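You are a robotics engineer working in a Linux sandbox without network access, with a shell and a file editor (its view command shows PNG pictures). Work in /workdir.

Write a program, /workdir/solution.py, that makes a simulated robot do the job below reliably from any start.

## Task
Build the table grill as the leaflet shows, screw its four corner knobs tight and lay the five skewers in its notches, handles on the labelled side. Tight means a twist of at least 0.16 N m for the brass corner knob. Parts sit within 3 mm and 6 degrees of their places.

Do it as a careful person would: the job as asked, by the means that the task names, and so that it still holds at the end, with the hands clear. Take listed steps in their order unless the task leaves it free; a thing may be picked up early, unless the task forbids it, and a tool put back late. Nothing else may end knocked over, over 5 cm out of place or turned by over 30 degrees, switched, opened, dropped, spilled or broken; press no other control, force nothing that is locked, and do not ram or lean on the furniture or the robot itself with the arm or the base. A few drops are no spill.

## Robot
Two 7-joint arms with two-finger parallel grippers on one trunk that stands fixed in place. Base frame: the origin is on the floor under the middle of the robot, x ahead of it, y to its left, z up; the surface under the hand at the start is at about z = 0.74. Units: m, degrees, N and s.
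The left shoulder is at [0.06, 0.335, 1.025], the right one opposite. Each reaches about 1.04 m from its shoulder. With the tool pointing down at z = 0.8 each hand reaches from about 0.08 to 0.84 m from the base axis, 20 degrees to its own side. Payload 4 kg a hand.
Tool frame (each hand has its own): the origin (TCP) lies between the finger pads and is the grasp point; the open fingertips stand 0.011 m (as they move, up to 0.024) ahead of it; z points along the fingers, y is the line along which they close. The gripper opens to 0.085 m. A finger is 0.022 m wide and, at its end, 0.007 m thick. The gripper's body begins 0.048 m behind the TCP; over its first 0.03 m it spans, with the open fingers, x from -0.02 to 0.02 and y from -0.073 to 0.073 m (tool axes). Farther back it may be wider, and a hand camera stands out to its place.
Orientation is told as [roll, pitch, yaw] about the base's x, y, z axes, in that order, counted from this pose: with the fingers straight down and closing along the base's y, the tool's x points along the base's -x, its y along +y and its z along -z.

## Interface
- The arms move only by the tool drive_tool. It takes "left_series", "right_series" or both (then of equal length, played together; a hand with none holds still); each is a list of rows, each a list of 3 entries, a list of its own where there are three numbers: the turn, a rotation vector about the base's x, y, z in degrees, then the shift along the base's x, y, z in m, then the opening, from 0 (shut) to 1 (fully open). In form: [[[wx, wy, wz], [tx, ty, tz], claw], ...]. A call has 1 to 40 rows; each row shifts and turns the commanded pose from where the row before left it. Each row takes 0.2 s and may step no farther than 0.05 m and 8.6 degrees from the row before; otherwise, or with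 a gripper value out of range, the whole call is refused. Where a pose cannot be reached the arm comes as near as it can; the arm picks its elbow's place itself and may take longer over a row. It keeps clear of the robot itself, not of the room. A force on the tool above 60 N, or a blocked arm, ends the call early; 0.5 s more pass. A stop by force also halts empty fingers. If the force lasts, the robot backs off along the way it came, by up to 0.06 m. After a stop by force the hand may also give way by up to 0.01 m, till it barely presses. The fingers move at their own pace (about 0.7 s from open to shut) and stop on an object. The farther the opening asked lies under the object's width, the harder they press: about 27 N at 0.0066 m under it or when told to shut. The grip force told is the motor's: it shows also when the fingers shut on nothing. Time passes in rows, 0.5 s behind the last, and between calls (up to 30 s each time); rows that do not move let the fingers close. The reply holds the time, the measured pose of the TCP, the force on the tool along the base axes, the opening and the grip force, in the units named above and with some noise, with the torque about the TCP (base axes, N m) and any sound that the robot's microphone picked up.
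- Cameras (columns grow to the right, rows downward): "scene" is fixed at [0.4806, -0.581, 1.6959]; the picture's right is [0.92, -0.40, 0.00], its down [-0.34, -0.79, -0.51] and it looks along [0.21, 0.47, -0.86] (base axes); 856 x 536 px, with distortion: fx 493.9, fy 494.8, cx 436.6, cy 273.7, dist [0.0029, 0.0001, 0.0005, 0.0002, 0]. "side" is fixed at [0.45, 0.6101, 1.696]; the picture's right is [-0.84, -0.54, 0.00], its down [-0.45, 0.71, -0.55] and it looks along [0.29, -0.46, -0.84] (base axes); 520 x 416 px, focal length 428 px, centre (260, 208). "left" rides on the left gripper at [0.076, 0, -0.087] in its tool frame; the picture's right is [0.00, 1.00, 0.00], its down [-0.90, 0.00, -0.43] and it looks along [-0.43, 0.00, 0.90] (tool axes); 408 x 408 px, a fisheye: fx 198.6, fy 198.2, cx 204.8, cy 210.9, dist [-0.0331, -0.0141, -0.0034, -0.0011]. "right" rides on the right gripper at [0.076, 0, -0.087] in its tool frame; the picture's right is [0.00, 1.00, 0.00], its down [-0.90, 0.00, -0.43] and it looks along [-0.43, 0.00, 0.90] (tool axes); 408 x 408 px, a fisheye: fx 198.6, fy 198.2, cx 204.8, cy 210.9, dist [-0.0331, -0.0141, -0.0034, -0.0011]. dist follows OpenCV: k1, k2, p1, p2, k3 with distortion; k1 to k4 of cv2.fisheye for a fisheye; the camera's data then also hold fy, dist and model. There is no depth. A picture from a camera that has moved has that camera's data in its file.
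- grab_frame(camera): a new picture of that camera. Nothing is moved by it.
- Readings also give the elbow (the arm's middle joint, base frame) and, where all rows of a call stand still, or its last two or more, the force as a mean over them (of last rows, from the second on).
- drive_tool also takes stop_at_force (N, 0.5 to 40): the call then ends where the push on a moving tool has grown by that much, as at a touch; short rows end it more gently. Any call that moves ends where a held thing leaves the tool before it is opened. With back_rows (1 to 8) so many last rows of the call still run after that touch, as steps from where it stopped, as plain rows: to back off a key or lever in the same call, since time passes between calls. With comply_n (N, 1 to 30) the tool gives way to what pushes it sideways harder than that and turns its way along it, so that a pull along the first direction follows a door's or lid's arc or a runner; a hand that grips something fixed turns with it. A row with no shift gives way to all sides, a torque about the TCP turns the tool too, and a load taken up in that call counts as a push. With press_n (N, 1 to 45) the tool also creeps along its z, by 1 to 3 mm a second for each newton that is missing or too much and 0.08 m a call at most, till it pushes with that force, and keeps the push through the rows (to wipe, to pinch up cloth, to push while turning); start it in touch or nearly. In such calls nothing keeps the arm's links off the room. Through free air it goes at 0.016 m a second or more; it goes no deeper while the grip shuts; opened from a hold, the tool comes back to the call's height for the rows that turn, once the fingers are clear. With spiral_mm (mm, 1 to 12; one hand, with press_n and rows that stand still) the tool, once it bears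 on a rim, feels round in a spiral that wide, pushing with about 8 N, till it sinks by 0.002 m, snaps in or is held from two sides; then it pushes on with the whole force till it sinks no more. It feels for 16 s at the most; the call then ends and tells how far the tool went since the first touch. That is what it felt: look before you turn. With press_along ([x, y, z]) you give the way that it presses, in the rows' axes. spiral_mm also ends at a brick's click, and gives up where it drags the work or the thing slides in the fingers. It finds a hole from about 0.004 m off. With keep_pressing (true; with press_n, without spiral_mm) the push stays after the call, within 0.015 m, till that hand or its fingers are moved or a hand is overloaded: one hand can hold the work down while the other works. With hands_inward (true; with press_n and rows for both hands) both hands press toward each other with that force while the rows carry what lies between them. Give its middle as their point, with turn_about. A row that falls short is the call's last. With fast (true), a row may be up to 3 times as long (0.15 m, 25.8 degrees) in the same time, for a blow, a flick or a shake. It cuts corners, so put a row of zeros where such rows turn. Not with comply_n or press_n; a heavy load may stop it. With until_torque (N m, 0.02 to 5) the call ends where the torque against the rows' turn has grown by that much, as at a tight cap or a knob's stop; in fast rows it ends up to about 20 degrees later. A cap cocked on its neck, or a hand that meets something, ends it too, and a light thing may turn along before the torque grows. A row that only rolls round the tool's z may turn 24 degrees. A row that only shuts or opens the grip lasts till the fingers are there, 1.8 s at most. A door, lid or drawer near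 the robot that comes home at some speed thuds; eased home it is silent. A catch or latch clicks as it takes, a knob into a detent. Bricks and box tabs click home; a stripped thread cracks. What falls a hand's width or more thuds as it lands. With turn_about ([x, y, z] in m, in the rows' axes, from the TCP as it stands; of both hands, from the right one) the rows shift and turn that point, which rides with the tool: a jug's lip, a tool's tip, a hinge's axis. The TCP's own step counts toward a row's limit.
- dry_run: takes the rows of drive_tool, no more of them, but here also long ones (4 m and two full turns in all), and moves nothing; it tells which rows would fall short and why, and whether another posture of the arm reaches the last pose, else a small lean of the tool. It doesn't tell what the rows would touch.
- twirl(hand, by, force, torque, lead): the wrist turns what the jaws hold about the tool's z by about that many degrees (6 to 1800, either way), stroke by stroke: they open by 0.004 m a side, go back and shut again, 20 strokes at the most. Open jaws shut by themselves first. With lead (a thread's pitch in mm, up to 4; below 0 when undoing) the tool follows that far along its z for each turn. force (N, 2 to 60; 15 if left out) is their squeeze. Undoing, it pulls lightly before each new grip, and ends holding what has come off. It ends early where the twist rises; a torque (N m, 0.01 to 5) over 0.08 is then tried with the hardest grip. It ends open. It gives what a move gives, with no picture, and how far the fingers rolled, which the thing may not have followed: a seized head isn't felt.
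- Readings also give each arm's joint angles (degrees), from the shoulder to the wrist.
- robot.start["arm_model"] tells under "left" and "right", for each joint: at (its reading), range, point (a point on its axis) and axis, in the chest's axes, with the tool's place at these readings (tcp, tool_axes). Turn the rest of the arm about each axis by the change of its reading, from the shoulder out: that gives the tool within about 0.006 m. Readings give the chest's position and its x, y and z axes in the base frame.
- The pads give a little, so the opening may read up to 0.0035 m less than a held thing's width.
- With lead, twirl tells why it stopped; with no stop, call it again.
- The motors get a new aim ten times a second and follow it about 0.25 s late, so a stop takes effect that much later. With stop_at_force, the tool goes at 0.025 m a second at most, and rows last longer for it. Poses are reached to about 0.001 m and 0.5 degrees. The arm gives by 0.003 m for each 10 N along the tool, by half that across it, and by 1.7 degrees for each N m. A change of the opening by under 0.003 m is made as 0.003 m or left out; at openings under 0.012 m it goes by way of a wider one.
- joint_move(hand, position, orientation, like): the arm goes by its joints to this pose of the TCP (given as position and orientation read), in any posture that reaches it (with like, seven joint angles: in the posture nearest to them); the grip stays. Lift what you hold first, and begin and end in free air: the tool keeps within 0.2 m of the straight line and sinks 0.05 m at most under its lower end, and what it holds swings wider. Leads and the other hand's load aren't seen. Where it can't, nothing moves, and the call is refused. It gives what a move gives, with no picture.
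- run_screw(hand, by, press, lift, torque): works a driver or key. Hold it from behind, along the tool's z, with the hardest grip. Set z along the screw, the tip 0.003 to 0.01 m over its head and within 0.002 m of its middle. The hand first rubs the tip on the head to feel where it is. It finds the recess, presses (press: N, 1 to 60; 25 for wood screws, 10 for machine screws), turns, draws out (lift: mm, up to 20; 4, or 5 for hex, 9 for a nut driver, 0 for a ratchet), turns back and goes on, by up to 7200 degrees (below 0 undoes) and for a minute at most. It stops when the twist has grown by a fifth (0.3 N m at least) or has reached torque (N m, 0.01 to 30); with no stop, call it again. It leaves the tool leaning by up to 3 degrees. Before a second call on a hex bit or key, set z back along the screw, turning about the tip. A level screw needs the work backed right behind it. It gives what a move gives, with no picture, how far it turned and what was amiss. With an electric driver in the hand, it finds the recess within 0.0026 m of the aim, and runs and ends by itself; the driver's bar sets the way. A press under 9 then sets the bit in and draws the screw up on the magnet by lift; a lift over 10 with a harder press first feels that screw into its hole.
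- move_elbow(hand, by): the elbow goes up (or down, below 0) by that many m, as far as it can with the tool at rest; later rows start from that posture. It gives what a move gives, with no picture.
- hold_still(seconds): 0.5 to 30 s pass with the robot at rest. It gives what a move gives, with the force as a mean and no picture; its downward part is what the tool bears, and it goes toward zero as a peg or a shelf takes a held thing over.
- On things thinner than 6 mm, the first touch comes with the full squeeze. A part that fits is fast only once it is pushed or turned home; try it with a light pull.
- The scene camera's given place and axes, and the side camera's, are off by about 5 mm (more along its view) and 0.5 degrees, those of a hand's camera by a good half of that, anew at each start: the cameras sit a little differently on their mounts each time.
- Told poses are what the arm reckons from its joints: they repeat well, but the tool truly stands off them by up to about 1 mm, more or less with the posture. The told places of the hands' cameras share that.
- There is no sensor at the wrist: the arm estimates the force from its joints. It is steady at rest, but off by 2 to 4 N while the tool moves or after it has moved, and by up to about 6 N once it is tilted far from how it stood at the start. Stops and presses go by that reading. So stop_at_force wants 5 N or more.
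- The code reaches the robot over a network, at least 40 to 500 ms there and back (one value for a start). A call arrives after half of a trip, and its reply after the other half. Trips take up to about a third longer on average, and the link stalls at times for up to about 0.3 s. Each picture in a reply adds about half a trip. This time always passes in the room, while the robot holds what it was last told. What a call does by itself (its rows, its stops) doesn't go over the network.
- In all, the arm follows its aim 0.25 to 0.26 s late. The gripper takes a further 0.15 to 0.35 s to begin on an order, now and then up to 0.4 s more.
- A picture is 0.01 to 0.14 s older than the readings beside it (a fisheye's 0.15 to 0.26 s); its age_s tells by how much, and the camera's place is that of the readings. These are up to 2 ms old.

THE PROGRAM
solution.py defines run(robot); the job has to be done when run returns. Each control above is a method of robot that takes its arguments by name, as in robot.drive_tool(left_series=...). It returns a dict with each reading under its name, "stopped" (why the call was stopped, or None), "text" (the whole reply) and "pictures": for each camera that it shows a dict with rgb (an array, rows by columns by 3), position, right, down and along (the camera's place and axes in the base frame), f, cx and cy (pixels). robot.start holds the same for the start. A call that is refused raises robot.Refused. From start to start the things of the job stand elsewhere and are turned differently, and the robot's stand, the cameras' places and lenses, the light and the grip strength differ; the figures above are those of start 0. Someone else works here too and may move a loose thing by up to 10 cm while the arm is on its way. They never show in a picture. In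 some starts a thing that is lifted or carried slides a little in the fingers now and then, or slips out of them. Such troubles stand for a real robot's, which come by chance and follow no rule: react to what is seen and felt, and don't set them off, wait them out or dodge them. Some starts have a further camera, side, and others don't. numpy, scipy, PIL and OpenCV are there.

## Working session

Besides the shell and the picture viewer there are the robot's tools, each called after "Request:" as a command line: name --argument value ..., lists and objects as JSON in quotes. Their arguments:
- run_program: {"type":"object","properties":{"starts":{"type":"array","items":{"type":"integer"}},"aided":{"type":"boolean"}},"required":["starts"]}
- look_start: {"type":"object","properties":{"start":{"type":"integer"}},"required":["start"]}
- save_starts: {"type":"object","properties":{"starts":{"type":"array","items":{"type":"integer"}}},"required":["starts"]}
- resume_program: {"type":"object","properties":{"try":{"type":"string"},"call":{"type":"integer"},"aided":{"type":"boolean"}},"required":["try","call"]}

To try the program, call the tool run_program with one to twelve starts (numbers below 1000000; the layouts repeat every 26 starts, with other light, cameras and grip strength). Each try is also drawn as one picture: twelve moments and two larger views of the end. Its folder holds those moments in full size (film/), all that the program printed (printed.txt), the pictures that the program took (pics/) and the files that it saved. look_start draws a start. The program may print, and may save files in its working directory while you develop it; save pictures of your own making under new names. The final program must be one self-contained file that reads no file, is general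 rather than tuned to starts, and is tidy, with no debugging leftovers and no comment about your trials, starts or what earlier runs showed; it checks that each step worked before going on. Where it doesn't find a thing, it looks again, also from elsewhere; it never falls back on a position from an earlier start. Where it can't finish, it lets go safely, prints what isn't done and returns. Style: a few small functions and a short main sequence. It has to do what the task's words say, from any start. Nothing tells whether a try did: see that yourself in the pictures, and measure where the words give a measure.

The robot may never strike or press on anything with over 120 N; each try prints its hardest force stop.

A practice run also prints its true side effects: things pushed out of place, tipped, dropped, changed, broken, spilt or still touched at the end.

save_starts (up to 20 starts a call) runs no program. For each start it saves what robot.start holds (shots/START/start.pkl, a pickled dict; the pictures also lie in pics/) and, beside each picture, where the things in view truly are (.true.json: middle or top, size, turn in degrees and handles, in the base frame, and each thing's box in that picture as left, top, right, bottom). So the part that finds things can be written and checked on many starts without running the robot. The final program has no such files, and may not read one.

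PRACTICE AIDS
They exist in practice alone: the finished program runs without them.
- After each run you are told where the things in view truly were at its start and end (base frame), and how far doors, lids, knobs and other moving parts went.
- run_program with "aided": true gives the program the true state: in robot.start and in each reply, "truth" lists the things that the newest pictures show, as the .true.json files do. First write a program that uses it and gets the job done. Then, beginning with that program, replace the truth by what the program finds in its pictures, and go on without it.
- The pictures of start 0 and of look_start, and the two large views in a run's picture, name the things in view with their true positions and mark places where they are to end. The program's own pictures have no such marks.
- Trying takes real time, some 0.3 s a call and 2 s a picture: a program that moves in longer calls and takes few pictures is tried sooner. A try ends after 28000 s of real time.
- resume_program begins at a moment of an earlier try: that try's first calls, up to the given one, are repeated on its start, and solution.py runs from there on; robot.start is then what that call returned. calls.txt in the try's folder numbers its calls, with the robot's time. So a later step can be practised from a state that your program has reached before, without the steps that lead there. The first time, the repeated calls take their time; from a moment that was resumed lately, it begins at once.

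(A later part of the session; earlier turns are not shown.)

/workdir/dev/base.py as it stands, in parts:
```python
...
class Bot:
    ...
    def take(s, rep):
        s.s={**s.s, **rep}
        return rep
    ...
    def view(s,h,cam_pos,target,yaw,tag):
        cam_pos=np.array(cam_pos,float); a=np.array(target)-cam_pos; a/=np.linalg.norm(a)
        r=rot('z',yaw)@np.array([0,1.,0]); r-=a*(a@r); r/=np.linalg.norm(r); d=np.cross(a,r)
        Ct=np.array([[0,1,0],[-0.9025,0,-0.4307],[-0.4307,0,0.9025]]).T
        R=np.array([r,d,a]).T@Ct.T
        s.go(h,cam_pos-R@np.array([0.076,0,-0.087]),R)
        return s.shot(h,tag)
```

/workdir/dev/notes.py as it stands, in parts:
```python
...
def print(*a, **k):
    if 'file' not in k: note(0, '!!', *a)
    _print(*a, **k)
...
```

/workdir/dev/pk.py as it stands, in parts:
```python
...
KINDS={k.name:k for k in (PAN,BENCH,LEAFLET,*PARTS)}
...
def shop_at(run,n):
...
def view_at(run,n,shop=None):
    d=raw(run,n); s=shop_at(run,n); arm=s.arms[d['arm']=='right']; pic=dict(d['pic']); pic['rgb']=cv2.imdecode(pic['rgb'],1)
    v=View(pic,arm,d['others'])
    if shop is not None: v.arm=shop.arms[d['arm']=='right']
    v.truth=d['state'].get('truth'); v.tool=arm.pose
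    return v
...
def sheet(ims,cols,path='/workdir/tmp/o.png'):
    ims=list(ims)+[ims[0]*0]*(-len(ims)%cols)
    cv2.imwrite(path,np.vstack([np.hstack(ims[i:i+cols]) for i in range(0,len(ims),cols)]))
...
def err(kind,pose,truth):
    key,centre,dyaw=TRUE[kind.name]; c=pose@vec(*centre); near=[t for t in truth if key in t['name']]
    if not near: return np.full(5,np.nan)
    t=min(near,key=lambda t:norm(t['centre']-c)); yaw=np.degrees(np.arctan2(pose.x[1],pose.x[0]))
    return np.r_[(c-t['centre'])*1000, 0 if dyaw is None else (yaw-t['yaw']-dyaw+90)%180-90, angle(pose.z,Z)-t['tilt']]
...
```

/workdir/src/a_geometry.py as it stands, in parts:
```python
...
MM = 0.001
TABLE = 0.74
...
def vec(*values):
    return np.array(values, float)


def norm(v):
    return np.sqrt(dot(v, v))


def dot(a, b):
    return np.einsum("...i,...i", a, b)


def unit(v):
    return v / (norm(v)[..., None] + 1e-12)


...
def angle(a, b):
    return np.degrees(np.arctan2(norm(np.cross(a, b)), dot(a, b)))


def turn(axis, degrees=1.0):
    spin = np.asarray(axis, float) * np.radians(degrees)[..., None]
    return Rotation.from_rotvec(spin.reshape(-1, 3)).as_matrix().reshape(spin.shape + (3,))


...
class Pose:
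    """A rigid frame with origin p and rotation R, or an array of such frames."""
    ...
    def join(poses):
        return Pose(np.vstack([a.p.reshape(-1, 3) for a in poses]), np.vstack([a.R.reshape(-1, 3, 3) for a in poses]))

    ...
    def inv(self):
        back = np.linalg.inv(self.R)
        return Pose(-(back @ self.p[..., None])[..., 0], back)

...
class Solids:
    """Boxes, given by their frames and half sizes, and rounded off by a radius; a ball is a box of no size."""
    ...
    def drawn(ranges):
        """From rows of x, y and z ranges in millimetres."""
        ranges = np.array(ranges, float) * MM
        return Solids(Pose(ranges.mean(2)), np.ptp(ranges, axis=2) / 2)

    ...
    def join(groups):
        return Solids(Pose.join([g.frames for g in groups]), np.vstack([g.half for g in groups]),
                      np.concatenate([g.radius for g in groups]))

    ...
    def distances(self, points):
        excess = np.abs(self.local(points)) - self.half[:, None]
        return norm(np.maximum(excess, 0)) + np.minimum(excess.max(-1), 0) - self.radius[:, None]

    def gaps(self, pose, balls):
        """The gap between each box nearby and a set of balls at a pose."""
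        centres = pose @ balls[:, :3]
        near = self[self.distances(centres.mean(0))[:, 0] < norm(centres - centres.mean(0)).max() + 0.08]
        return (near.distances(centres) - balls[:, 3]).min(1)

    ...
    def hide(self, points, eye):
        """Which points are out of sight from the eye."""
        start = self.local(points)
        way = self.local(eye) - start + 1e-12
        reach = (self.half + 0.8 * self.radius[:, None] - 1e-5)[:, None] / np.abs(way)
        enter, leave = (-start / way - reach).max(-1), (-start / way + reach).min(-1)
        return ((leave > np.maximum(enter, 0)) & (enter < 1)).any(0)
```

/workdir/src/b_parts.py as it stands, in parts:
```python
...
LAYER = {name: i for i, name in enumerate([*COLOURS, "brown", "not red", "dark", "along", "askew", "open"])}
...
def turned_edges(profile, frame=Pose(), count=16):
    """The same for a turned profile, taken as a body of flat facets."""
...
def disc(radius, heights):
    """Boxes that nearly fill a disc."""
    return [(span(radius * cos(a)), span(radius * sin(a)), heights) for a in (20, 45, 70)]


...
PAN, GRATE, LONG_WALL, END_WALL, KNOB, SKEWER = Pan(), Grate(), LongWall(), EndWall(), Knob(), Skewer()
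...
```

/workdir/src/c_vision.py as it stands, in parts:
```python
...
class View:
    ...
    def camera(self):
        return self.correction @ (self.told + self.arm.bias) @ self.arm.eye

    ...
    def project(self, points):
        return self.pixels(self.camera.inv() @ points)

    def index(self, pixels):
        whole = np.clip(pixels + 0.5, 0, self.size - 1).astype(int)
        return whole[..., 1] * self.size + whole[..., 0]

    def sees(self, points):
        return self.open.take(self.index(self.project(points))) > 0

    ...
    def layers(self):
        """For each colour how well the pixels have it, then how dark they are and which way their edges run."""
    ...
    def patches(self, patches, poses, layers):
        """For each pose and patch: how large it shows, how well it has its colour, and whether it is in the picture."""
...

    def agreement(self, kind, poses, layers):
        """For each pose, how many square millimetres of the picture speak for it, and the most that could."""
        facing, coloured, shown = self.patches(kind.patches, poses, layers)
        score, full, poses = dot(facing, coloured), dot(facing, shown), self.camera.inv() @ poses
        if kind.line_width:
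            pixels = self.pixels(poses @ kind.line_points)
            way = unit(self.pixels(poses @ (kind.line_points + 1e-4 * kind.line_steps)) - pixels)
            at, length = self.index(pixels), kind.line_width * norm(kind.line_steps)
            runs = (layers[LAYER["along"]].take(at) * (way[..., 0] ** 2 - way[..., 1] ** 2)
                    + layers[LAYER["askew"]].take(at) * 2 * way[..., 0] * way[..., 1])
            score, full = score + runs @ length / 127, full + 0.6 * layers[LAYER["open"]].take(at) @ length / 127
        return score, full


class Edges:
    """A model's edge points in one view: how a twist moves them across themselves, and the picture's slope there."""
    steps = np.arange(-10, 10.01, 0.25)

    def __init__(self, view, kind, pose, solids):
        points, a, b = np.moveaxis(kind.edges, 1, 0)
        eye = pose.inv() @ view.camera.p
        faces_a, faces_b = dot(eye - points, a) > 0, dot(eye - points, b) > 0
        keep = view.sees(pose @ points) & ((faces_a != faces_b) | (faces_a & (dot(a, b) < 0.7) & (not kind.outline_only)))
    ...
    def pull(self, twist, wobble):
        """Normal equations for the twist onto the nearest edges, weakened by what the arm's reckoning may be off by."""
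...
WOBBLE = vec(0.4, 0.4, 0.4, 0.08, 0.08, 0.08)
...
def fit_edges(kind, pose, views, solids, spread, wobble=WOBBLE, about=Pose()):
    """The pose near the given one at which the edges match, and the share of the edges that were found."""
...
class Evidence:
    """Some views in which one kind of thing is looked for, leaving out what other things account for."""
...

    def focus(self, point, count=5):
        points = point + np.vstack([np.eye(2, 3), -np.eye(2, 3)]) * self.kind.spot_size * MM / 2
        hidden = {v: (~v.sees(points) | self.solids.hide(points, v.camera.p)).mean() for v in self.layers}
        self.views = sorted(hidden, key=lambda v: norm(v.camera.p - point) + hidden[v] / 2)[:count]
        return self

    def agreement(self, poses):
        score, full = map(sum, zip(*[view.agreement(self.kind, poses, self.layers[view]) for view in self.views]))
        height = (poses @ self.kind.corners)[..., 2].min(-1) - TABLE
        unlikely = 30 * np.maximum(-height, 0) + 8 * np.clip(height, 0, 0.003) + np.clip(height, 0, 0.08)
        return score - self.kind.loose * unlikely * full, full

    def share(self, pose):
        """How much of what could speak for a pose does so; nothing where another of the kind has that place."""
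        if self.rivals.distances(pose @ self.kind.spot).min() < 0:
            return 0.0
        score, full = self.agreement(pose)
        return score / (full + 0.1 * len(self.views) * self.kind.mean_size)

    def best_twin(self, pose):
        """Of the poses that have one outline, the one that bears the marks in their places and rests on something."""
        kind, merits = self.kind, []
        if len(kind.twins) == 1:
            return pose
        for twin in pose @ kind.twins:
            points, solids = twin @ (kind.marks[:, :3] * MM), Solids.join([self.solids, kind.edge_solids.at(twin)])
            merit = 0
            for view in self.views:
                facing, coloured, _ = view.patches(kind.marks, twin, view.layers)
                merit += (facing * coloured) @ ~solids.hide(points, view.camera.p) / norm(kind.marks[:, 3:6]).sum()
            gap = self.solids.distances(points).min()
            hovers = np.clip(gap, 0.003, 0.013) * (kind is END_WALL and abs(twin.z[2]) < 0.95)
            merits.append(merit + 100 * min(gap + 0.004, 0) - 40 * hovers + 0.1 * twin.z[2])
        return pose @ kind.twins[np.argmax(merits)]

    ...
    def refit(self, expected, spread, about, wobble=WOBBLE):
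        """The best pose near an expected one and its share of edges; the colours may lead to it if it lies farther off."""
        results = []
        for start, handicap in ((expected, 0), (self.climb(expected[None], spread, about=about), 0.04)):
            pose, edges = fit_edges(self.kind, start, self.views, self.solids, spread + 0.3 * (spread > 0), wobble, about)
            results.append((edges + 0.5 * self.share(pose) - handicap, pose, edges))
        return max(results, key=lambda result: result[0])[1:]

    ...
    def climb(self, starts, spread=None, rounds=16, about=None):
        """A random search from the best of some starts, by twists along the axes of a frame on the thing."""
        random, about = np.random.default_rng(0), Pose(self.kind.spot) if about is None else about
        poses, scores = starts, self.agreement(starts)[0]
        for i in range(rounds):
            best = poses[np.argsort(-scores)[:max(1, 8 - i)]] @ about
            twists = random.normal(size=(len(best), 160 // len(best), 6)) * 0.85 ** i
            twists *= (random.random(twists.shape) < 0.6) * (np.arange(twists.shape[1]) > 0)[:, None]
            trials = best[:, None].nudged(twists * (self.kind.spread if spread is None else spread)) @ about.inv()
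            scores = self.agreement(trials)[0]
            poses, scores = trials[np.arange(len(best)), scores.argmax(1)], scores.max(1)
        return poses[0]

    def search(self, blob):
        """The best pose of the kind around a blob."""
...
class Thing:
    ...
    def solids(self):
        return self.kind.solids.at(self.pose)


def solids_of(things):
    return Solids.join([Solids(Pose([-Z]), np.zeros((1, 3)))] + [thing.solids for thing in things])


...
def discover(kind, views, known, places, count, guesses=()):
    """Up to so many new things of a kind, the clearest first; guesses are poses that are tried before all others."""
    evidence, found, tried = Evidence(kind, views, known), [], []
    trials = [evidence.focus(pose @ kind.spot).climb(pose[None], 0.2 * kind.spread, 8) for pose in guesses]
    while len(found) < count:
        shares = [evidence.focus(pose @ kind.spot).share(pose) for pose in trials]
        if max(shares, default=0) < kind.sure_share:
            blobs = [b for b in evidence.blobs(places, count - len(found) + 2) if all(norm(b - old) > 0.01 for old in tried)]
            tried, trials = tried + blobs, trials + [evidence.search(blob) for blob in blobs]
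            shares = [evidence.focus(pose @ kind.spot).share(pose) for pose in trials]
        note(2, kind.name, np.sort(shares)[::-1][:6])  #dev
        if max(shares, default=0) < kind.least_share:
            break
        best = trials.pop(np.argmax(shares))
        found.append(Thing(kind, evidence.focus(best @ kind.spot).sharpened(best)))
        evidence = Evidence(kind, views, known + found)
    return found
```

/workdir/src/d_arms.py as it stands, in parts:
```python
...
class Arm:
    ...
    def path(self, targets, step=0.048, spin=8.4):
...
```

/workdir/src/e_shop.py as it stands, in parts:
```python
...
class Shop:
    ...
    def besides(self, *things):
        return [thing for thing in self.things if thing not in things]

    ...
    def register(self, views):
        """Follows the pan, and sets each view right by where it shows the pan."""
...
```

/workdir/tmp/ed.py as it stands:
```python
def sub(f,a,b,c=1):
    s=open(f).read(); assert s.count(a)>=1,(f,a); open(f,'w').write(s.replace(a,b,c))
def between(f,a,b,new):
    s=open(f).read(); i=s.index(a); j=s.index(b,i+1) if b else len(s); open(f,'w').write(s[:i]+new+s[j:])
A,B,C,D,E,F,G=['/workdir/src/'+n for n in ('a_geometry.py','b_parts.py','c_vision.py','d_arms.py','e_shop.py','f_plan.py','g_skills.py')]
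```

```bash
cd /workdir && cat > tmp/e24.py <<'EOF'
from ed import *
between(C, '    def agreement(self, kind, poses, layers):', 'class Edges:', '''    def agreement(self, kind, poses, layers, screens=None):
        """For each pose, how many square millimetres of the picture speak for it, and the most that could."""
        def in_sight(points):
            return 1 if screens is None else ~screens.hide(poses @ points, self.camera.p)

        facing, coloured, shown = self.patches(kind.patches, poses, layers)
        facing *= in_sight(kind.patches[:, :3] * MM)
        score, full, seen = dot(facing, coloured), dot(facing, shown), self.camera.inv() @ poses
        if kind.line_width:
            pixels = self.pixels(seen @ kind.line_points)
            way = unit(self.pixels(seen @ (kind.line_points + 1e-4 * kind.line_steps)) - pixels)
            at, length = self.index(pixels), kind.line_width * norm(kind.line_steps) * in_sight(kind.line_points + MM * Z)
            runs = (layers[LAYER["along"]].take(at) * (way[..., 0] ** 2 - way[..., 1] ** 2)
                    + layers[LAYER["askew"]].take(at) * 2 * way[..., 0] * way[..., 1])
            score, full = score + runs @ length / 127, full + 0.6 * layers[LAYER["open"]].take(at) @ length / 127
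        return score, full


''')
between(C, '    def focus(self', '    def best_twin(', '''    def focus(self, point, count=5):
        """Keeps to the nearest of the views that show a point."""
        points = point + np.vstack([np.eye(2, 3), -np.eye(2, 3)]) * self.kind.spot_size * MM / 2
        hidden = {v: (~v.sees(points) | self.solids.hide(points, v.camera.p)).mean() for v in self.layers}
        ranked = sorted(hidden, key=lambda v: norm(v.camera.p - point) + hidden[v] / 2)
        self.views = ([v for v in ranked if hidden[v] < 0.7] or ranked)[:count]
        return self

    def tally(self, poses, screens=None):
        return map(sum, zip(*[view.agreement(self.kind, poses, self.layers[view], screens) for view in self.views]))

    def scores(self, poses):
        score, full = self.tally(poses)
        height = (poses @ self.kind.corners)[..., 2].min(-1) - TABLE
        unlikely = 30 * np.maximum(-height, 0) + 8 * np.clip(height, 0, 0.003) + np.clip(height, 0, 0.08)
        return score - self.kind.loose * unlikely * full

    def share(self, pose, unseen=0.0):
        """How much of what could speak for a pose does so; it tends to a given value where little is to be seen."""
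        (score, full), vague = self.tally(pose, self.solids), 0.1 * len(self.views) * self.kind.mean_size
        return (score + unseen * vague) / (full + vague)

    def credit(self, pose):
        """The share of a pose, less what speaks against it: floating in the air, or having the place of another."""
        if self.rivals.distances(pose @ self.kind.spot).min() < 0:
            return 0.0
        gap = 0 if self.kind is PAN else self.solids.gaps(pose, self.kind.hull).min(initial=1)
        return self.focus(pose @ self.kind.spot).share(pose) - 30 * max(gap - 0.006, 0)

''')
sub(C, "poses, scores = starts, self.agreement(starts)[0]", "poses, scores = starts, self.scores(starts)")
sub(C, "scores = self.agreement(trials)[0]", "scores = self.scores(trials)")
sub(C, "shares = [evidence.focus(pose @ kind.spot).share(pose) for pose in trials]", "shares = [evidence.credit(pose) for pose in trials]", 2)
EOF
cd tmp && python3 e24.py && cd .. && cat > tmp/r7.py <<'EOF'
import sys; sys.path.insert(0,'/workdir/dev')
from pk import *
import re
R={}
for log in sorted(glob.glob('/workdir/runs/021_*/log.txt')):
    run=log.split('/')[-2]; L=[l for l in open(log) if 'travel' not in l]; last=-9; prev=None
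    for i,l in enumerate(L):
        m=re.search(r'p(\d+) +(refined[-0-9. ]+|gone )(grate|long wall|end wall|knob|skewer)(?: \[ *(\S+) +(\S+) +(\S+)\])?',l)
        if not m: continue
        n=int(m[1]); kind=KINDS[m[3]]; shop=shop_at(run,n)
        if m[4]: c=vec(*map(float,m.groups()[3:]))*MM
        else:
            mm=[x for x in (re.search(r'%s.*?\[ *(\S+) +(\S+) +(\S+)\]'%kind.name,k) for k in L[:i] if 'plan' in k or 'held' in k) if x][-1]; c=vec(*map(float,mm.groups()))*MM
        seat=' pan ' in L[i-1]
        ns=range(n-2,n+1) if n==last+1 or (seat and kind is not GRATE) else (n-1,n); last=n
        views=[view_at(run,k,shop) for k in ns]
        if seat: shop.register(views)
        thing=min((t for t in shop.things if t.kind is kind),key=lambda t:norm(t.middle-c)*(kind is not SKEWER)+norm(t.pose.p-c)*(kind is SKEWER))
        e=err(kind,thing.pose,views[-1].truth); present=norm(e[:3])<20 or np.isnan(e[0])
        for fake in (0,1):
            start=thing.pose+fake*0.045*turn(Z,i*77)@X if kind is not SKEWER else thing.pose+fake*0.022*thing.pose.y
            if fake and kind in (LONG_WALL,END_WALL): start=thing.pose+0.045*unit(thing.pose.y*(1,1,0))
            others=shop.besides(thing); ev=Evidence(kind,views,others)
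            pose,edges=ev.refit(start,0.3*kind.spread,Pose(kind.spot))
            la=Evidence(kind,views[-1:],others); E=Edges(views[-1],kind,pose,ev.solids); _,_,f,cn=E.pull(np.zeros(6),WOBBLE)
            row=(la.share(pose,0.4),ev.share(pose),edges,(f+4)/(cn+10))
            e=err(kind,pose,views[-1].truth); ok=norm(e[:3])<8 or (np.isnan(e[0]) and not fake)
            R.setdefault((kind.name,ok),[]).append((run[4:],n,fake,*np.round(row,2).tolist(),round(norm(e[:3]),1)))
pickle.dump(R,open('/workdir/tmp/r7.pkl','wb'))
np.set_printoptions(precision=2)
for k in sorted(R):
    a=np.array([r[3:7] for r in R[k]]); print(k,len(a),'min',a.min(0),'med',np.median(a,0),'max',a.max(0))
    key=lambda r:r[3]+r[6]
    for r in sorted(R[k],key=key,reverse=not k[1])[:4]: print('     ',r)
EOF
time python3 tmp/r7.py
```

```text
('end wall', np.False_) 22 min [-0.23 -0.24  0.01  0.04] med [0.08 0.01 0.11 0.1 ] max [0.67 0.53 0.34 0.51]
      ('start7', 81, 1, 0.67, 0.53, 0.34, 0.42, np.float64(18.6))
      ('start2', 87, 1, 0.51, 0.21, 0.27, 0.51, np.float64(45.0))
      ('start2', 97, 1, 0.51, 0.17, 0.08, 0.17, np.float64(37.5))
      ('start1', 96, 1, 0.46, 0.24, 0.09, 0.19, np.float64(33.3))
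('end wall', np.True_) 24 min [0.5  0.51 0.64 0.33] med [0.68 0.69 0.81 0.79] max [1.01 0.86 0.95 0.9 ]
      ('start1', 84, 0, 0.5, 0.7, 0.64, 0.33, np.float64(1.5))
      ('start2', 85, 0, 0.61, 0.67, 0.68, 0.63, np.float64(1.6))
      ('start2', 87, 0, 0.54, 0.51, 0.72, 0.7, np.float64(0.5))
      ('start14', 107, 0, 0.59, 0.74, 0.73, 0.69, np.float64(0.9))
('grate', np.False_) 50 min [-0.15 -0.05  0.13  0.04] med [0.17 0.17 0.3  0.26] max [0.81 0.55 0.52 0.53]
      ('start1', 46, 1, 0.81, 0.55, 0.48, 0.53, np.float64(41.5))
      ('start24', 23, 0, 0.67, 0.48, 0.32, 0.33, np.float64(11.7))
      ('start1', 39, 1, 0.51, 0.31, 0.43, 0.46, np.float64(40.1))
      ('start7', 30, 1, 0.51, 0.4, 0.45, 0.36, np.float64(15.9))
('grate', np.True_) 36 min [0.14 0.25 0.47 0.2 ] med [0.62 0.56 0.65 0.65] max [0.86 0.77 0.78 0.86]
      ('start18', 27, 0, 0.14, 0.36, 0.6, 0.58, np.float64(1.8))
      ('start18', 22, 0, 0.31, 0.3, 0.6, 0.57, np.float64(1.2))
      ('start14', 35, 0, 0.75, 0.76, 0.51, 0.2, np.float64(1.8))
      ('start24', 33, 0, 0.34, 0.25, 0.58, 0.61, np.float64(1.0))
('knob', np.False_) 66 min [-0.59 -0.63  0.    0.04] med [-0.42 -0.53  0.03  0.11] max [0.78 0.18 0.14 0.4 ]
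      ('start14', 151, 1, 0.78, -0.15, 0.07, 0.19, np.float64(40.6))
      ('start1', 112, 1, 0.4, 0.0, 0.0, 0.4, np.float64(45.5))
      ('start1', 122, 1, 0.4, -0.38, 0.0, 0.4, np.float64(45.9))
      ('start1', 212, 1, 0.4, -0.11, 0.0, 0.4, np.float64(45.1))
('knob', np.True_) 52 min [0.23 0.6  0.25 0.21] med [0.78 0.73 0.44 0.45] max [0.92 0.85 0.64 0.76]
      ('start1', 122, 0, 0.23, 0.7, 0.34, 0.52, np.float64(2.9))
      ('start1', 212, 0, 0.52, 0.68, 0.33, 0.28, np.float64(1.6))
      ('start14', 151, 0, 0.58, 0.63, 0.28, 0.23, np.float64(3.0))
      ('start14', 159, 0, 0.52, 0.6, 0.32, 0.29, np.float64(2.6))
('long wall', np.False_) 26 min [-0.46 -0.4   0.06  0.03] med [0.   0.01 0.14 0.11] max [0.75 0.49 0.43 0.43]
      ('start7', 53, 1, 0.75, 0.49, 0.28, 0.43, np.float64(29.0))
      ('start1', 63, 1, 0.36, 0.19, 0.27, 0.2, np.float64(14.5))
      ('start7', 55, 1, 0.41, 0.26, 0.14, 0.12, np.float64(37.8))
      ('start18', 48, 1, 0.26, 0.19, 0.41, 0.19, np.float64(14.6))
('long wall', np.True_) 42 min [0.14 0.   0.19 0.16] med [0.63 0.56 0.75 0.73] max [0.82 0.71 0.93 0.92]
      ('start14', 49, 1, 0.14, 0.3, 0.19, 0.16, np.float64(8.0))
      ('start18', 58, 0, 0.15, 0.41, 0.67, 0.59, np.float64(1.8))
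      ('start14', 77, 0, 0.18, 0.57, 0.71, 0.68, np.float64(0.8))
      ('start2', 66, 0, 0.18, 0.58, 0.74, 0.72, np.float64(1.2))
('skewer', np.False_) 15 min [-0.31 -0.33  0.02  0.04] med [-0.22 -0.23  0.15  0.19] max [0.39 0.05 0.33 0.4 ]
      ('start2', 165, 1, 0.39, 0.05, 0.3, 0.4, np.float64(11.5))
      ('start2', 176, 1, 0.05, 0.04, 0.27, 0.29, np.float64(20.6))
      ('start2', 163, 1, -0.09, -0.11, 0.28, 0.28, np.float64(16.8))
      ('start2', 137, 1, -0.05, -0.09, 0.18, 0.21, np.float64(17.8))
('skewer', np.True_) 15 min [0.14 0.12 0.63 0.57] med [0.64 0.5  0.72 0.77] max [1.02 0.63 0.78 0.84]
      ('start2', 145, 0, 0.22, 0.24, 0.63, 0.62, np.float64(1.3))
      ('start2', 168, 0, 0.14, 0.23, 0.75, 0.7, np.float64(1.2))
      ('start2', 176, 0, 0.28, 0.63, 0.63, 0.57, np.float64(1.7))
      ('start2', 163, 0, 0.34, 0.5, 0.66, 0.58, np.float64(1.3))
real	3m4.577s
user	3m46.980s
sys	0m2.406s
```

```bash
cd /workdir && cat > tmp/r8.py <<'EOF'
import sys; sys.path.insert(0,'/workdir/dev')
from pk import *
import re
ST=Pose.join([Pose(),Pose(R=turn(X,180))]+[Pose(R=turn(Z,np.arange(0,360,s))@turn(Y,t)) for t,s in ((90,30),(45,45))])@Pose(-KNOB.spot)
TILT=angle(ST.z,Z)
rows=[]; ims=[]
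for log in sorted(glob.glob('/workdir/runs/021_*/log.txt'))+['/workdir/runs/019_start18/log.txt','/workdir/runs/020_start4/log.txt']:
    run=log.split('/')[-2]; L=[l for l in open(log) if 'travel' not in l]; last=-9
    for i,l in enumerate(L):
        m=re.search(r'p(\d+) +(refined[-0-9. ]+|held )knob \[ *(\S+) +(\S+) +(\S+)\]',l)
        if not m: continue
        n=int(m[1]); shop=shop_at(run,n); c=vec(*map(float,m.groups()[2:]))*MM
        cat='held' if m[2]=='held ' else 'close' if n==last+1 else 'seat' if ' pan ' in L[i-1] else 'first'; last=n
        if cat=='held' and run<'020': continue
        ns=range(n-2,n+1) if cat=='close' else (n-1,n)
        views=[view_at(run,k,shop) for k in ns]; truth=views[-1].truth+views[0].truth
        if cat in('held','seat'): shop.register(views)
        thing=min((t for t in shop.things if t.kind is KNOB),key=lambda t:norm(t.middle-c))
        trs=[t for t in truth if 'knob' in t['name'] and norm(t['centre']-c)<0.01]
        if not trs: continue
        tr=trs[0]; ev=Evidence(KNOB,views,shop.besides(thing)); t0=time.time()
        res=[]
        for st,tl in zip(ST,TILT):
            sp=vec(2,2,2,*([0,0] if tl<1 else [6,6]),0)
            p,e=fit_edges(KNOB,st+c,views,ev.solids,sp,about=Pose(KNOB.spot)); res.append((e,ev.share(p),p))
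        E=np.array([r[0] for r in res]); S=np.array([r[1] for r in res])
        best={t:E[np.abs(TILT-t)<1].max() for t in (0,45,90,180)}; b=res[E.argmax()][2]
        rows.append((run,n,cat,tr['tilt'],best,E,S))
        print(run,n,cat,'true %3.0f'%tr['tilt'],' '.join('%.2f'%v for v in best.values()),'| S',' '.join('%.2f'%S[np.abs(TILT-t)<1].max() for t in best),'-> %.0f'%angle(b.z,Z),'yaw %.0f/%.0f'%(np.degrees(np.arctan2(b.z[1],b.z[0])),tr['yaw']),(b@KNOB.spot-tr['centre'])*1000,'%.1fs'%(time.time()-t0),flush=True)
EOF
time python3 tmp/r8.py
```

```text
021_start1 98 first true   0 0.58 0.42 0.34 0.30 | S 0.80 0.81 0.79 0.74 -> 0 yaw 5/-54 [-1.2 -0.4 -2.2] 0.9s
021_start1 99 close true   0 0.63 0.40 0.30 0.39 | S 0.81 0.75 0.78 0.72 -> 0 yaw -1/-54 [-0.9 -0.1 -2.3] 1.2s
021_start1 101 held true   0 0.44 0.52 0.35 0.27 | S 0.65 0.76 0.70 0.65 -> 33 yaw -47/-34 [-2.   0.   0.7] 0.7s
021_start1 104 seat true   0 0.61 0.48 0.36 0.37 | S 0.80 0.80 0.78 0.77 -> 0 yaw 136/-34 [-1.  -1.9 -1.1] 0.9s
021_start1 106 first true   0 0.46 0.36 0.34 0.33 | S 0.79 0.75 0.78 0.69 -> 0 yaw -101/-139 [ 0.9  0.4 -2.9] 0.9s
021_start1 107 close true   0 0.49 0.42 0.31 0.32 | S 0.80 0.73 0.74 0.73 -> 0 yaw -47/-139 [ 0.7  0.2 -2.4] 1.2s
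021_start1 112 first true  90 0.34 0.38 0.49 0.28 | S 0.70 0.75 0.77 0.63 -> 91 yaw -117/153 [ 0.8  0.6 -0.9] 0.9s
021_start1 113 close true  90 0.36 0.42 0.44 0.30 | S 0.75 0.69 0.76 0.67 -> 88 yaw -117/153 [ 0.6 -0.2 -0.8] 1.2s
021_start1 115 first true  90 0.32 0.38 0.43 0.27 | S 0.68 0.67 0.69 0.68 -> 82 yaw -118/-26 [ 0.9 -1.4 -0.3] 0.9s
021_start1 121 first true  90 0.32 0.41 0.51 0.37 | S 0.79 0.78 0.81 0.69 -> 90 yaw -117/-26 [ 0.8 -0.8 -2.3] 0.8s
021_start1 149 first true  90 0.38 0.41 0.52 0.30 | S 0.71 0.71 0.71 0.72 -> 81 yaw -117/-26 [ 0.1 -1.8 -1.1] 1.0s
021_start1 177 first true  90 0.30 0.44 0.46 0.32 | S 0.72 0.74 0.71 0.67 -> 92 yaw -116/-26 [ 0.8  0.5 -0.4] 0.8s
021_start1 183 first true  90 0.42 0.44 0.47 0.32 | S 0.75 0.76 0.71 0.70 -> 94 yaw -116/-26 [ 0.7  1.3 -1.5] 0.8s
021_start1 211 first true  90 0.35 0.40 0.50 0.25 | S 0.72 0.76 0.78 0.67 -> 90 yaw -115/-26 [ 0.3 -0.2 -2.1] 0.8s
021_start1 217 first true  90 0.37 0.36 0.41 0.30 | S 0.55 0.69 0.71 0.72 -> 80 yaw -118/-26 [-0.  -1.7 -0.6] 0.8s
021_start1 245 first true  90 0.39 0.39 0.44 0.31 | S 0.67 0.68 0.71 0.69 -> 82 yaw -119/-26 [ 0.2 -1.  -1. ] 0.9s
021_start14 121 first true   0 0.67 0.45 0.41 0.40 | S 0.81 0.76 0.79 0.77 -> 0 yaw -100/0 [ 0.1  0.8 -2.7] 0.9s
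021_start14 122 close true   0 0.56 0.56 0.36 0.42 | S 0.82 0.80 0.79 0.76 -> 21 yaw -28/0 [-2.4  1.1 -4.1] 1.2s
021_start14 124 held true   0 0.33 0.32 0.29 0.24 | S 0.69 0.68 0.69 0.67 -> 0 yaw 157/-19 [-0.5 -0.2 -0.5] 0.6s
021_start14 126 held true   1 0.32 0.36 0.31 0.25 | S 0.69 0.71 0.71 0.67 -> 35 yaw -46/-19 [-1.5 -0.3  1.3] 0.6s
021_start14 129 seat true   0 0.54 0.54 0.44 0.44 | S 0.78 0.78 0.82 0.72 -> 0 yaw -64/-20 [-1.   0.1 -1.5] 0.9s
021_start14 131 first true   0 0.59 0.40 0.35 0.36 | S 0.84 0.79 0.79 0.75 -> 0 yaw -41/-175 [ 0.9  0.2 -2.9] 0.8s
021_start14 132 close true   0 0.59 0.38 0.31 0.34 | S 0.85 0.75 0.77 0.78 -> 0 yaw -70/-175 [ 0.9  0.5 -2.9] 1.2s
021_start14 134 held true   0 0.54 0.39 0.27 0.39 | S 0.70 0.75 0.71 0.72 -> 0 yaw 24/105 [-0.5  0.2  0.5] 0.8s
021_start14 136 held true   0 0.53 0.41 0.31 0.39 | S 0.71 0.74 0.74 0.73 -> 0 yaw 35/105 [-1.   0.2 -0.9] 0.6s
021_start14 139 seat true   0 0.53 0.46 0.37 0.34 | S 0.78 0.79 0.77 0.75 -> 0 yaw -2/104 [ 0.4 -0.7 -1.4] 0.8s
021_start14 141 first true   0 0.56 0.39 0.34 0.35 | S 0.72 0.73 0.74 0.68 -> 0 yaw -40/-91 [ 0.2  0.  -2.3] 0.9s
021_start14 142 close true   0 0.59 0.44 0.31 0.35 | S 0.77 0.73 0.73 0.72 -> 0 yaw -60/-91 [ 0.   0.1 -1.8] 1.2s
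021_start14 144 held true   0 0.51 0.45 0.29 0.27 | S 0.78 0.77 0.78 0.73 -> 0 yaw -160/48 [ 1.1  0.1 -2.9] 0.7s
021_start14 146 held true   0 0.53 0.43 0.25 0.28 | S 0.80 0.78 0.77 0.75 -> 0 yaw 147/49 [ 0.2  0.  -3.5] 0.8s
021_start14 149 seat true  41 0.31 0.43 0.29 0.24 | S 0.67 0.75 0.78 0.63 -> 39 yaw -11/49 [-0.4 -1.  -0.5] 1.1s
021_start14 151 seat true  41 0.31 0.50 0.43 0.29 | S 0.69 0.77 0.78 0.72 -> 41 yaw -9/49 [-1.7 -0.8 -1.6] 0.9s
021_start14 152 close true  41 0.32 0.55 0.32 0.27 | S 0.71 0.78 0.73 0.70 -> 38 yaw -7/49 [-1.5 -0.6 -1.8] 1.3s
021_start14 154 held true  42 0.27 0.54 0.43 0.28 | S 0.59 0.72 0.71 0.45 -> 42 yaw -1/73 [-0.9  0.9  0.1] 0.6s
021_start14 156 held true  42 0.27 0.48 0.45 0.29 | S 0.51 0.68 0.69 0.45 -> 43 yaw -35/73 [-1.8  1.8 -1.1] 0.6s
021_start14 159 seat true  40 0.40 0.65 0.37 0.33 | S 0.65 0.73 0.69 0.62 -> 41 yaw 19/72 [-1.4  0.2 -0.6] 0.9s
021_start14 161 seat true  40 0.32 0.53 0.31 0.27 | S 0.65 0.80 0.81 0.68 -> 42 yaw 19/72 [-2.  -0.4 -0.9] 0.9s
021_start14 162 close true  40 0.33 0.54 0.35 0.28 | S 0.69 0.78 0.79 0.70 -> 42 yaw 19/72 [-1.7 -0.5 -1.2] 1.2s
021_start14 164 held true  39 0.26 0.51 0.31 0.24 | S 0.60 0.74 0.69 0.51 -> 44 yaw -7/44 [-1.7  0.8 -1.2] 0.6s
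021_start14 194 first true   0 0.55 0.39 0.36 0.29 | S 0.80 0.76 0.77 0.74 -> 0 yaw 88/136 [-0.4 -1.  -2.5] 0.9s
021_start14 195 close true   0 0.62 0.36 0.32 0.38 | S 0.79 0.72 0.76 0.71 -> 0 yaw 58/136 [-0.2 -0.8 -2.4] 1.3s
021_start14 197 held true   0 0.49 0.46 0.30 0.26 | S 0.78 0.77 0.77 0.72 -> 0 yaw 60/-105 [ 0.1 -0.6 -2.3] 0.7s
021_start14 199 held true   0 0.45 0.41 0.25 0.27 | S 0.78 0.78 0.77 0.75 -> 0 yaw 109/-104 [ 0.2 -0.3 -2.9] 0.7s
021_start14 202 seat true   0 0.41 0.37 0.33 0.32 | S 0.80 0.77 0.79 0.77 -> 0 yaw -8/-104 [-0.   0.1 -2.4] 1.1s
021_start2 99 first true   0 0.61 0.43 0.34 0.34 | S 0.78 0.80 0.75 0.76 -> 0 yaw -9/146 [ 0.4 -0.1 -2.2] 0.9s
021_start2 100 close true   0 0.66 0.42 0.32 0.36 | S 0.80 0.76 0.74 0.78 -> 0 yaw 3/146 [ 0.4 -0.3 -2.2] 1.3s
021_start2 102 held true   0 0.31 0.38 0.34 0.36 | S 0.55 0.71 0.69 0.63 -> 37 yaw 5/109 [-2.9  0.2 -3.4] 0.9s
021_start2 104 held true   0 0.32 0.33 0.32 0.30 | S 0.52 0.77 0.72 0.64 -> 35 yaw -45/109 [-2.5 -0.6 -0.8] 0.9s
021_start2 107 seat true   0 0.55 0.46 0.34 0.38 | S 0.78 0.79 0.76 0.73 -> 0 yaw 178/110 [-0.4 -0.8 -0.6] 1.2s
021_start2 109 first true   0 0.51 0.45 0.38 0.36 | S 0.73 0.74 0.80 0.76 -> 0 yaw -14/176 [-0.4 -0.2 -1.9] 1.2s
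021_start2 110 close true   0 0.52 0.43 0.30 0.31 | S 0.71 0.78 0.77 0.71 -> 0 yaw -44/176 [-0.4  0.1 -2. ] 1.8s
021_start2 112 held true   0 0.42 0.50 0.40 0.28 | S 0.71 0.79 0.78 0.62 -> 52 yaw -85/55 [-2.  -1.8  1.3] 0.9s
021_start2 114 held true   0 0.43 0.45 0.33 0.24 | S 0.70 0.79 0.76 0.70 -> 51 yaw -86/56 [-2.4 -1.1  1.2] 0.9s
021_start2 117 seat true   0 0.46 0.37 0.26 0.29 | S 0.77 0.81 0.78 0.74 -> 0 yaw -96/55 [-0.4 -0.3 -1.2] 1.2s
021_start2 119 first true   0 0.52 0.40 0.39 0.36 | S 0.71 0.73 0.77 0.77 -> 0 yaw 7/-172 [ 0.1 -0.7 -1.7] 1.2s
021_start2 120 close true   0 0.52 0.39 0.32 0.32 | S 0.76 0.73 0.74 0.70 -> 0 yaw 65/-172 [ 0.3 -0.7 -1.1] 1.3s
021_start2 122 held true   0 0.30 0.39 0.33 0.28 | S 0.63 0.74 0.73 0.70 -> 46 yaw 132/147 [-1.4 -4.3 -2.5] 0.7s
021_start2 125 seat true   0 0.47 0.44 0.40 0.37 | S 0.79 0.75 0.79 0.73 -> 0 yaw -52/147 [ 0.3 -1.3 -2. ] 0.9s
021_start2 127 first true   0 0.49 0.42 0.33 0.34 | S 0.73 0.77 0.75 0.73 -> 0 yaw 7/-4 [-0.6 -0.9 -1.7] 0.8s
021_start2 128 close true   0 0.49 0.42 0.34 0.42 | S 0.74 0.77 0.77 0.80 -> 0 yaw -75/-4 [-0.2 -0.5 -1.9] 1.2s
021_start2 130 held true   1 0.32 0.33 0.37 0.27 | S 0.68 0.66 0.68 0.66 -> 102 yaw 89/136 [-1.1 -3.8  1.1] 0.9s
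021_start2 132 held true   1 0.33 0.32 0.36 0.25 | S 0.70 0.69 0.69 0.69 -> 69 yaw -112/135 [-0.1 -4.1 -0.6] 0.9s
021_start2 135 seat true   0 0.44 0.36 0.37 0.33 | S 0.79 0.76 0.78 0.71 -> 0 yaw -19/135 [0.3 0.7 0.1] 1.3s
019_start18 88 first true   0 0.48 0.40 0.30 0.25 | S 0.76 0.80 0.76 0.73 -> 0 yaw 81/54 [-0.8 -0.4 -2. ] 1.3s
019_start18 89 close true   0 0.54 0.42 0.29 0.30 | S 0.78 0.75 0.75 0.79 -> 0 yaw 16/54 [-0.8 -0.7 -1.9] 1.9s
019_start18 93 seat true   0 0.47 0.44 0.38 0.39 | S 0.78 0.78 0.78 0.78 -> 0 yaw -126/-5 [-0.6 -1.8  0. ] 1.3s
019_start18 95 first true   0 0.60 0.46 0.37 0.39 | S 0.71 0.75 0.77 0.73 -> 0 yaw 57/-160 [-1.4 -0.6 -0.7] 1.0s
019_start18 96 close true   0 0.64 0.39 0.31 0.36 | S 0.76 0.73 0.76 0.74 -> 0 yaw 47/-160 [-1.2 -0.8 -0.4] 1.2s
019_start18 101 seat true   0 0.57 0.40 0.37 0.33 | S 0.73 0.76 0.78 0.72 -> 0 yaw -111/127 [-1.3 -0.7 -0.7] 0.9s
019_start18 103 first true   0 0.59 0.46 0.37 0.38 | S 0.79 0.77 0.77 0.77 -> 0 yaw -120/-127 [-1.6 -0.2 -0.9] 0.9s
019_start18 104 close true   0 0.56 0.37 0.31 0.33 | S 0.76 0.74 0.74 0.75 -> 0 yaw -65/-127 [-1.7 -0.  -1.2] 2.0s
019_start18 108 seat true   0 0.48 0.40 0.38 0.41 | S 0.69 0.73 0.76 0.72 -> 0 yaw -155/-69 [-0.3 -0.4 -0.5] 1.4s
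019_start18 110 first true   0 0.55 0.47 0.41 0.37 | S 0.77 0.81 0.79 0.76 -> 0 yaw -139/159 [-0.  -0.4  1.2] 1.4s
019_start18 111 close true   0 0.55 0.44 0.35 0.36 | S 0.76 0.79 0.79 0.76 -> 0 yaw -114/159 [-0.1 -0.2  1. ] 2.0s
019_start18 131 first true 180 0.52 0.39 0.35 0.47 | S 0.65 0.70 0.69 0.65 -> 0 yaw 89/-64 [-0.6  0.3  4.6] 1.4s
019_start18 132 close true 180 0.42 0.38 0.31 0.38 | S 0.72 0.73 0.73 0.69 -> 0 yaw 82/-64 [-0.6  0.3  4.6] 2.0s
019_start18 155 first true  90 0.18 0.33 0.31 0.25 | S 0.73 0.62 0.74 0.63 -> 60 yaw 89/-147 [-0.2 -2.3 -6.9] 1.3s
019_start18 156 close true  90 0.17 0.26 0.34 0.21 | S 0.74 0.67 0.74 0.64 -> 87 yaw 122/-147 [-1.   0.6 -0.4] 1.9s
019_start18 158 first true  90 0.17 0.28 0.29 0.26 | S 0.65 0.62 0.66 0.59 -> 93 yaw 110/-163 [-1.  -0.9  0.1] 1.3s
019_start18 159 close true  90 0.16 0.24 0.37 0.20 | S 0.70 0.58 0.70 0.64 -> 90 yaw 109/-163 [-1.2 -0.4 -0. ] 1.9s
019_start18 179 first true 163 0.45 0.55 0.39 0.62 | S 0.64 0.69 0.72 0.63 -> 165 yaw -32/-103 [-1.1  0.4  2.9] 1.4s
019_start18 180 close true 163 0.42 0.48 0.30 0.57 | S 0.70 0.69 0.70 0.67 -> 164 yaw -35/-103 [-0.9  0.1  2.5] 2.0s
019_start18 182 first true 163 0.34 0.48 0.34 0.57 | S 0.61 0.62 0.66 0.52 -> 159 yaw -20/-103 [-0.5  0.3  3.4] 1.4s
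019_start18 183 close true 163 0.33 0.39 0.24 0.46 | S 0.63 0.64 0.66 0.59 -> 161 yaw -28/-103 [-0.2  0.3  2.4] 1.9s
019_start18 185 first true 163 0.43 0.53 0.36 0.53 | S 0.72 0.73 0.77 0.71 -> 30 yaw 179/-103 [-0.4  1.5  5. ] 1.4s
019_start18 186 close true 163 0.39 0.49 0.30 0.49 | S 0.73 0.72 0.71 0.71 -> 22 yaw 150/-103 [-1.1  0.8  4.6] 2.0s
019_start18 188 first true 163 0.27 0.41 0.30 0.39 | S 0.46 0.51 0.51 0.42 -> 29 yaw 142/-103 [-1.  -0.   5.3] 1.4s
019_start18 189 close true 163 0.28 0.34 0.27 0.37 | S 0.53 0.53 0.56 0.49 -> 167 yaw -49/-103 [-2.2 -0.3  3.1] 2.0s
019_start18 191 first true 163 0.40 0.42 0.33 0.45 | S 0.53 0.56 0.57 0.48 -> 161 yaw 12/-103 [0.6 2.2 2. ] 1.3s
019_start18 192 close true 163 0.35 0.32 0.25 0.39 | S 0.59 0.58 0.58 0.54 -> 168 yaw 7/-103 [-0.8  1.8  2. ] 1.7s
020_start4 22 first true   0 0.64 0.41 0.39 0.36 | S 0.76 0.73 0.71 0.69 -> 0 yaw 0/6 [-0.5 -0.  -0.6] 1.4s
020_start4 23 close true   0 0.65 0.38 0.36 0.38 | S 0.73 0.65 0.70 0.65 -> 0 yaw -19/6 [-0.7  0.2 -0.5] 1.9s
020_start4 25 held true   2 0.42 0.52 0.38 0.35 | S 0.59 0.68 0.69 0.61 -> 39 yaw 2/46 [ 0.1 -0.2  2.4] 1.2s
020_start4 28 seat true   0 0.56 0.45 0.39 0.34 | S 0.66 0.68 0.71 0.62 -> 0 yaw -22/46 [-0.8 -1.3 -1.2] 0.9s
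real	2m19.690s
user	2m26.644s
sys	0m1.263s
```

```bash
cd /workdir && cat > tmp/r9.py <<'EOF'
import sys; sys.path.insert(0,'/workdir/dev')
from pk import *
ims=[]
for run,n,c in [('021_start14',130,(643,-41,752)),('021_start14',131,(643,-41,752)),('021_start14',132,(643,-41,752)),('021_start14',145,(641,265,885)),('021_start14',146,(641,265,885)),('021_start2',101,(770,64,885)),('021_start2',102,(770,64,885)),('021_start2',107,(770,64,868)),('019_start18',131,None),('019_start18',132,None)]:
    v=view_at(run,n); ks=[t for t in v.truth if 'knob' in t['name']]
    t=min(ks,key=lambda t:norm(t['centre']-vec(*c)*MM)) if c else max(ks,key=lambda t:t['tilt'])
    pose=Pose(t['centre'],turn(X,t['tilt']*(t['tilt']>170)))@Pose(-KNOB.spot); u=v.project(vec(*t['centre'])); S=7; h=26
    M=np.array([[S,0,(h-u[0])*S],[0,S,(h-u[1])*S]]); im=cv2.warpAffine(np.ascontiguousarray(v.rgb[:,:,::-1]),M,(2*h*S,2*h*S),flags=cv2.INTER_CUBIC)
    pts,a,b=np.moveaxis(KNOB.edges,1,0); eye=pose.inv()@v.camera.p; fa,fb=dot(eye-pts,a)>0,dot(eye-pts,b)>0
    keep=(fa!=fb)|(fa&(dot(a,b)<0.7)); keep[keep]=~KNOB.edge_solids.hide(pts[keep],eye)
    for q in v.project(pose@pts[keep]): cv2.circle(im,tuple(((q-u+h)*S).round().astype(int).tolist()),1,(0,255,0),-1)
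    ims.append(im)
sheet(ims,5)
EOF
python3 tmp/r9.py
```

```text
(no output)
```

View /workdir/tmp/o.png

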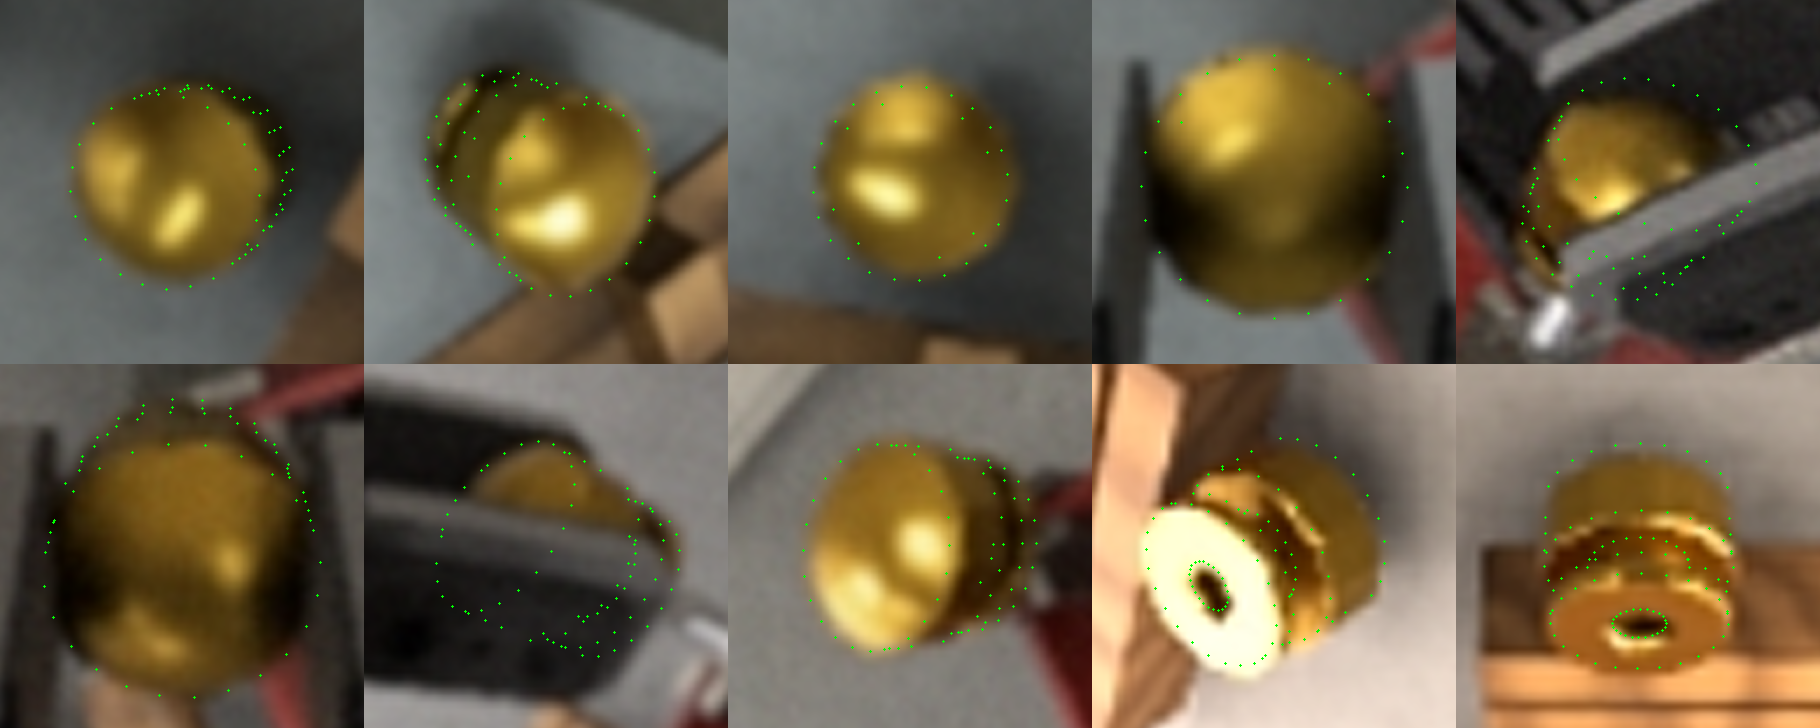

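```bash
cd /workdir && cat > tmp/r10.py <<'EOF'
import sys; sys.path.insert(0,'/workdir/dev')
from pk import *
sets=[]
def add(run,ns,tilt,yaw=0):
    shop=shop_at(run,ns[-1]); views=[view_at(run,k,shop) for k in ns]
    ts=[t for t in shop.things if t.kind is KNOB]
    ks=[t for t in views[-1].truth if 'knob' in t['name'] and abs(t['tilt']-tilt)<3 and t['centre'][2]<0.76]
    tr=min(ks,key=lambda t:angle(views[-1].camera.z,t['centre']-views[-1].camera.p)+300*norm(t['centre']-views[-1].camera.p))
    th=min(ts,key=lambda t:norm(t.middle-tr['centre'])); c=vec(*tr['centre'][:2],0.75175)
    sets.append((views,solids_of(shop.besides(th)),Pose(c,turn(Z,yaw)@turn(Y,tilt))@Pose(-KNOB.spot),tilt,c))
for run,n in [('021_start1',99),('021_start1',107),('021_start14',122),('021_start14',132),('021_start14',142),('021_start2',100),('021_start2',110),('021_start2',120),('019_start18',89),('019_start18',104),('020_start4',23)]: add(run,range(n-2,n+1),0)
for n in (112,121,149,177,211): add('021_start1',(n-1,n),90,-117)
add('019_start18',(130,131,132),180);add('019_start18',(130,131,132),180)
def model(q):
    rf,hf,rn,z0,r,z1,r2,z2=q
    KNOB.edges=turned_edges([(3.3,2),(3.3,0),(rf,0),(rf,hf),(rn,hf),(rn,z0),(r,z0),(r,z1),(r2,z2),(3,23.3),(0,23.5)],count=24)
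    KNOB.edge_solids=Solids.drawn(disc(rf-.3,(0.2,hf-.2))+disc(rn-.5,(hf-.2,z0+.2))+disc(r-.4,(z0+.2,z1))+disc(r2-1,(z1,z2-.2)))
def score(q,free=0):
    model(q); out=[]
    for views,solids,pose,tilt,c in sets:
        about=pose.inv()@Pose(c)
        p,e=fit_edges(KNOB,pose,views,solids,vec(1,1,0.1+free,0,0,3*(tilt==90)),about=about); out.append((e,(p@KNOB.spot-c)[2]*1000,tilt))
    return np.array(out)
q=vec(11,3,6.5,8.5,12,19,8,21.7); best=score(q)[:,0].mean(); print(best,score(q,2)[:,1])
for step in (1.0,0.5,0.3):
    for i in range(8):
        for s in (-1,1):
            while True:
                t=q.copy(); t[i]+=s*step*(0.5 if i in(0,4) else 1)
                if t[7]>23.2 or t[5]>t[7]-0.5: break
                v=score(t)[:,0].mean()
                if v>best+0.001: q,best=t,v
                else: break
    print(step,q,best,flush=True)
print(score(q,2)[:,1]); np.set_printoptions(precision=2); print(score(q)[:,0])
EOF
time python3 tmp/r10.py
```

```text
0.45997444973773915 [-1.7 -1.5 -2.1 -2.3 -1.3 -1.7 -1.6 -0.8 -1.6 -1.1 -0.4 -0.7 -1.4 -0.5 -0.6 -1.8  1.6  1.6]
1.0 [11.   3.   3.5  8.5 12.  18.   6.  21.7] 0.5023992914445405
0.5 [11.   3.   3.   8.5 12.  17.5  6.  21.7] 0.5080015880137221
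0.3 [11.   3.   3.   8.5 12.  17.5  6.  21.7] 0.5080015880137221
[-0.5 -0.5 -0.9 -1.   0.1 -0.4 -0.2  0.5 -0.3  0.2  1.2 -0.  -0.6 -0.3 -0.4 -1.3  0.7  0.7]
[0.6  0.47 0.54 0.55 0.59 0.64 0.48 0.49 0.54 0.5  0.62 0.49 0.48 0.43 0.47 0.41 0.42 0.42]
real	0m53.744s
user	0m53.841s
sys	0m0.080s
```

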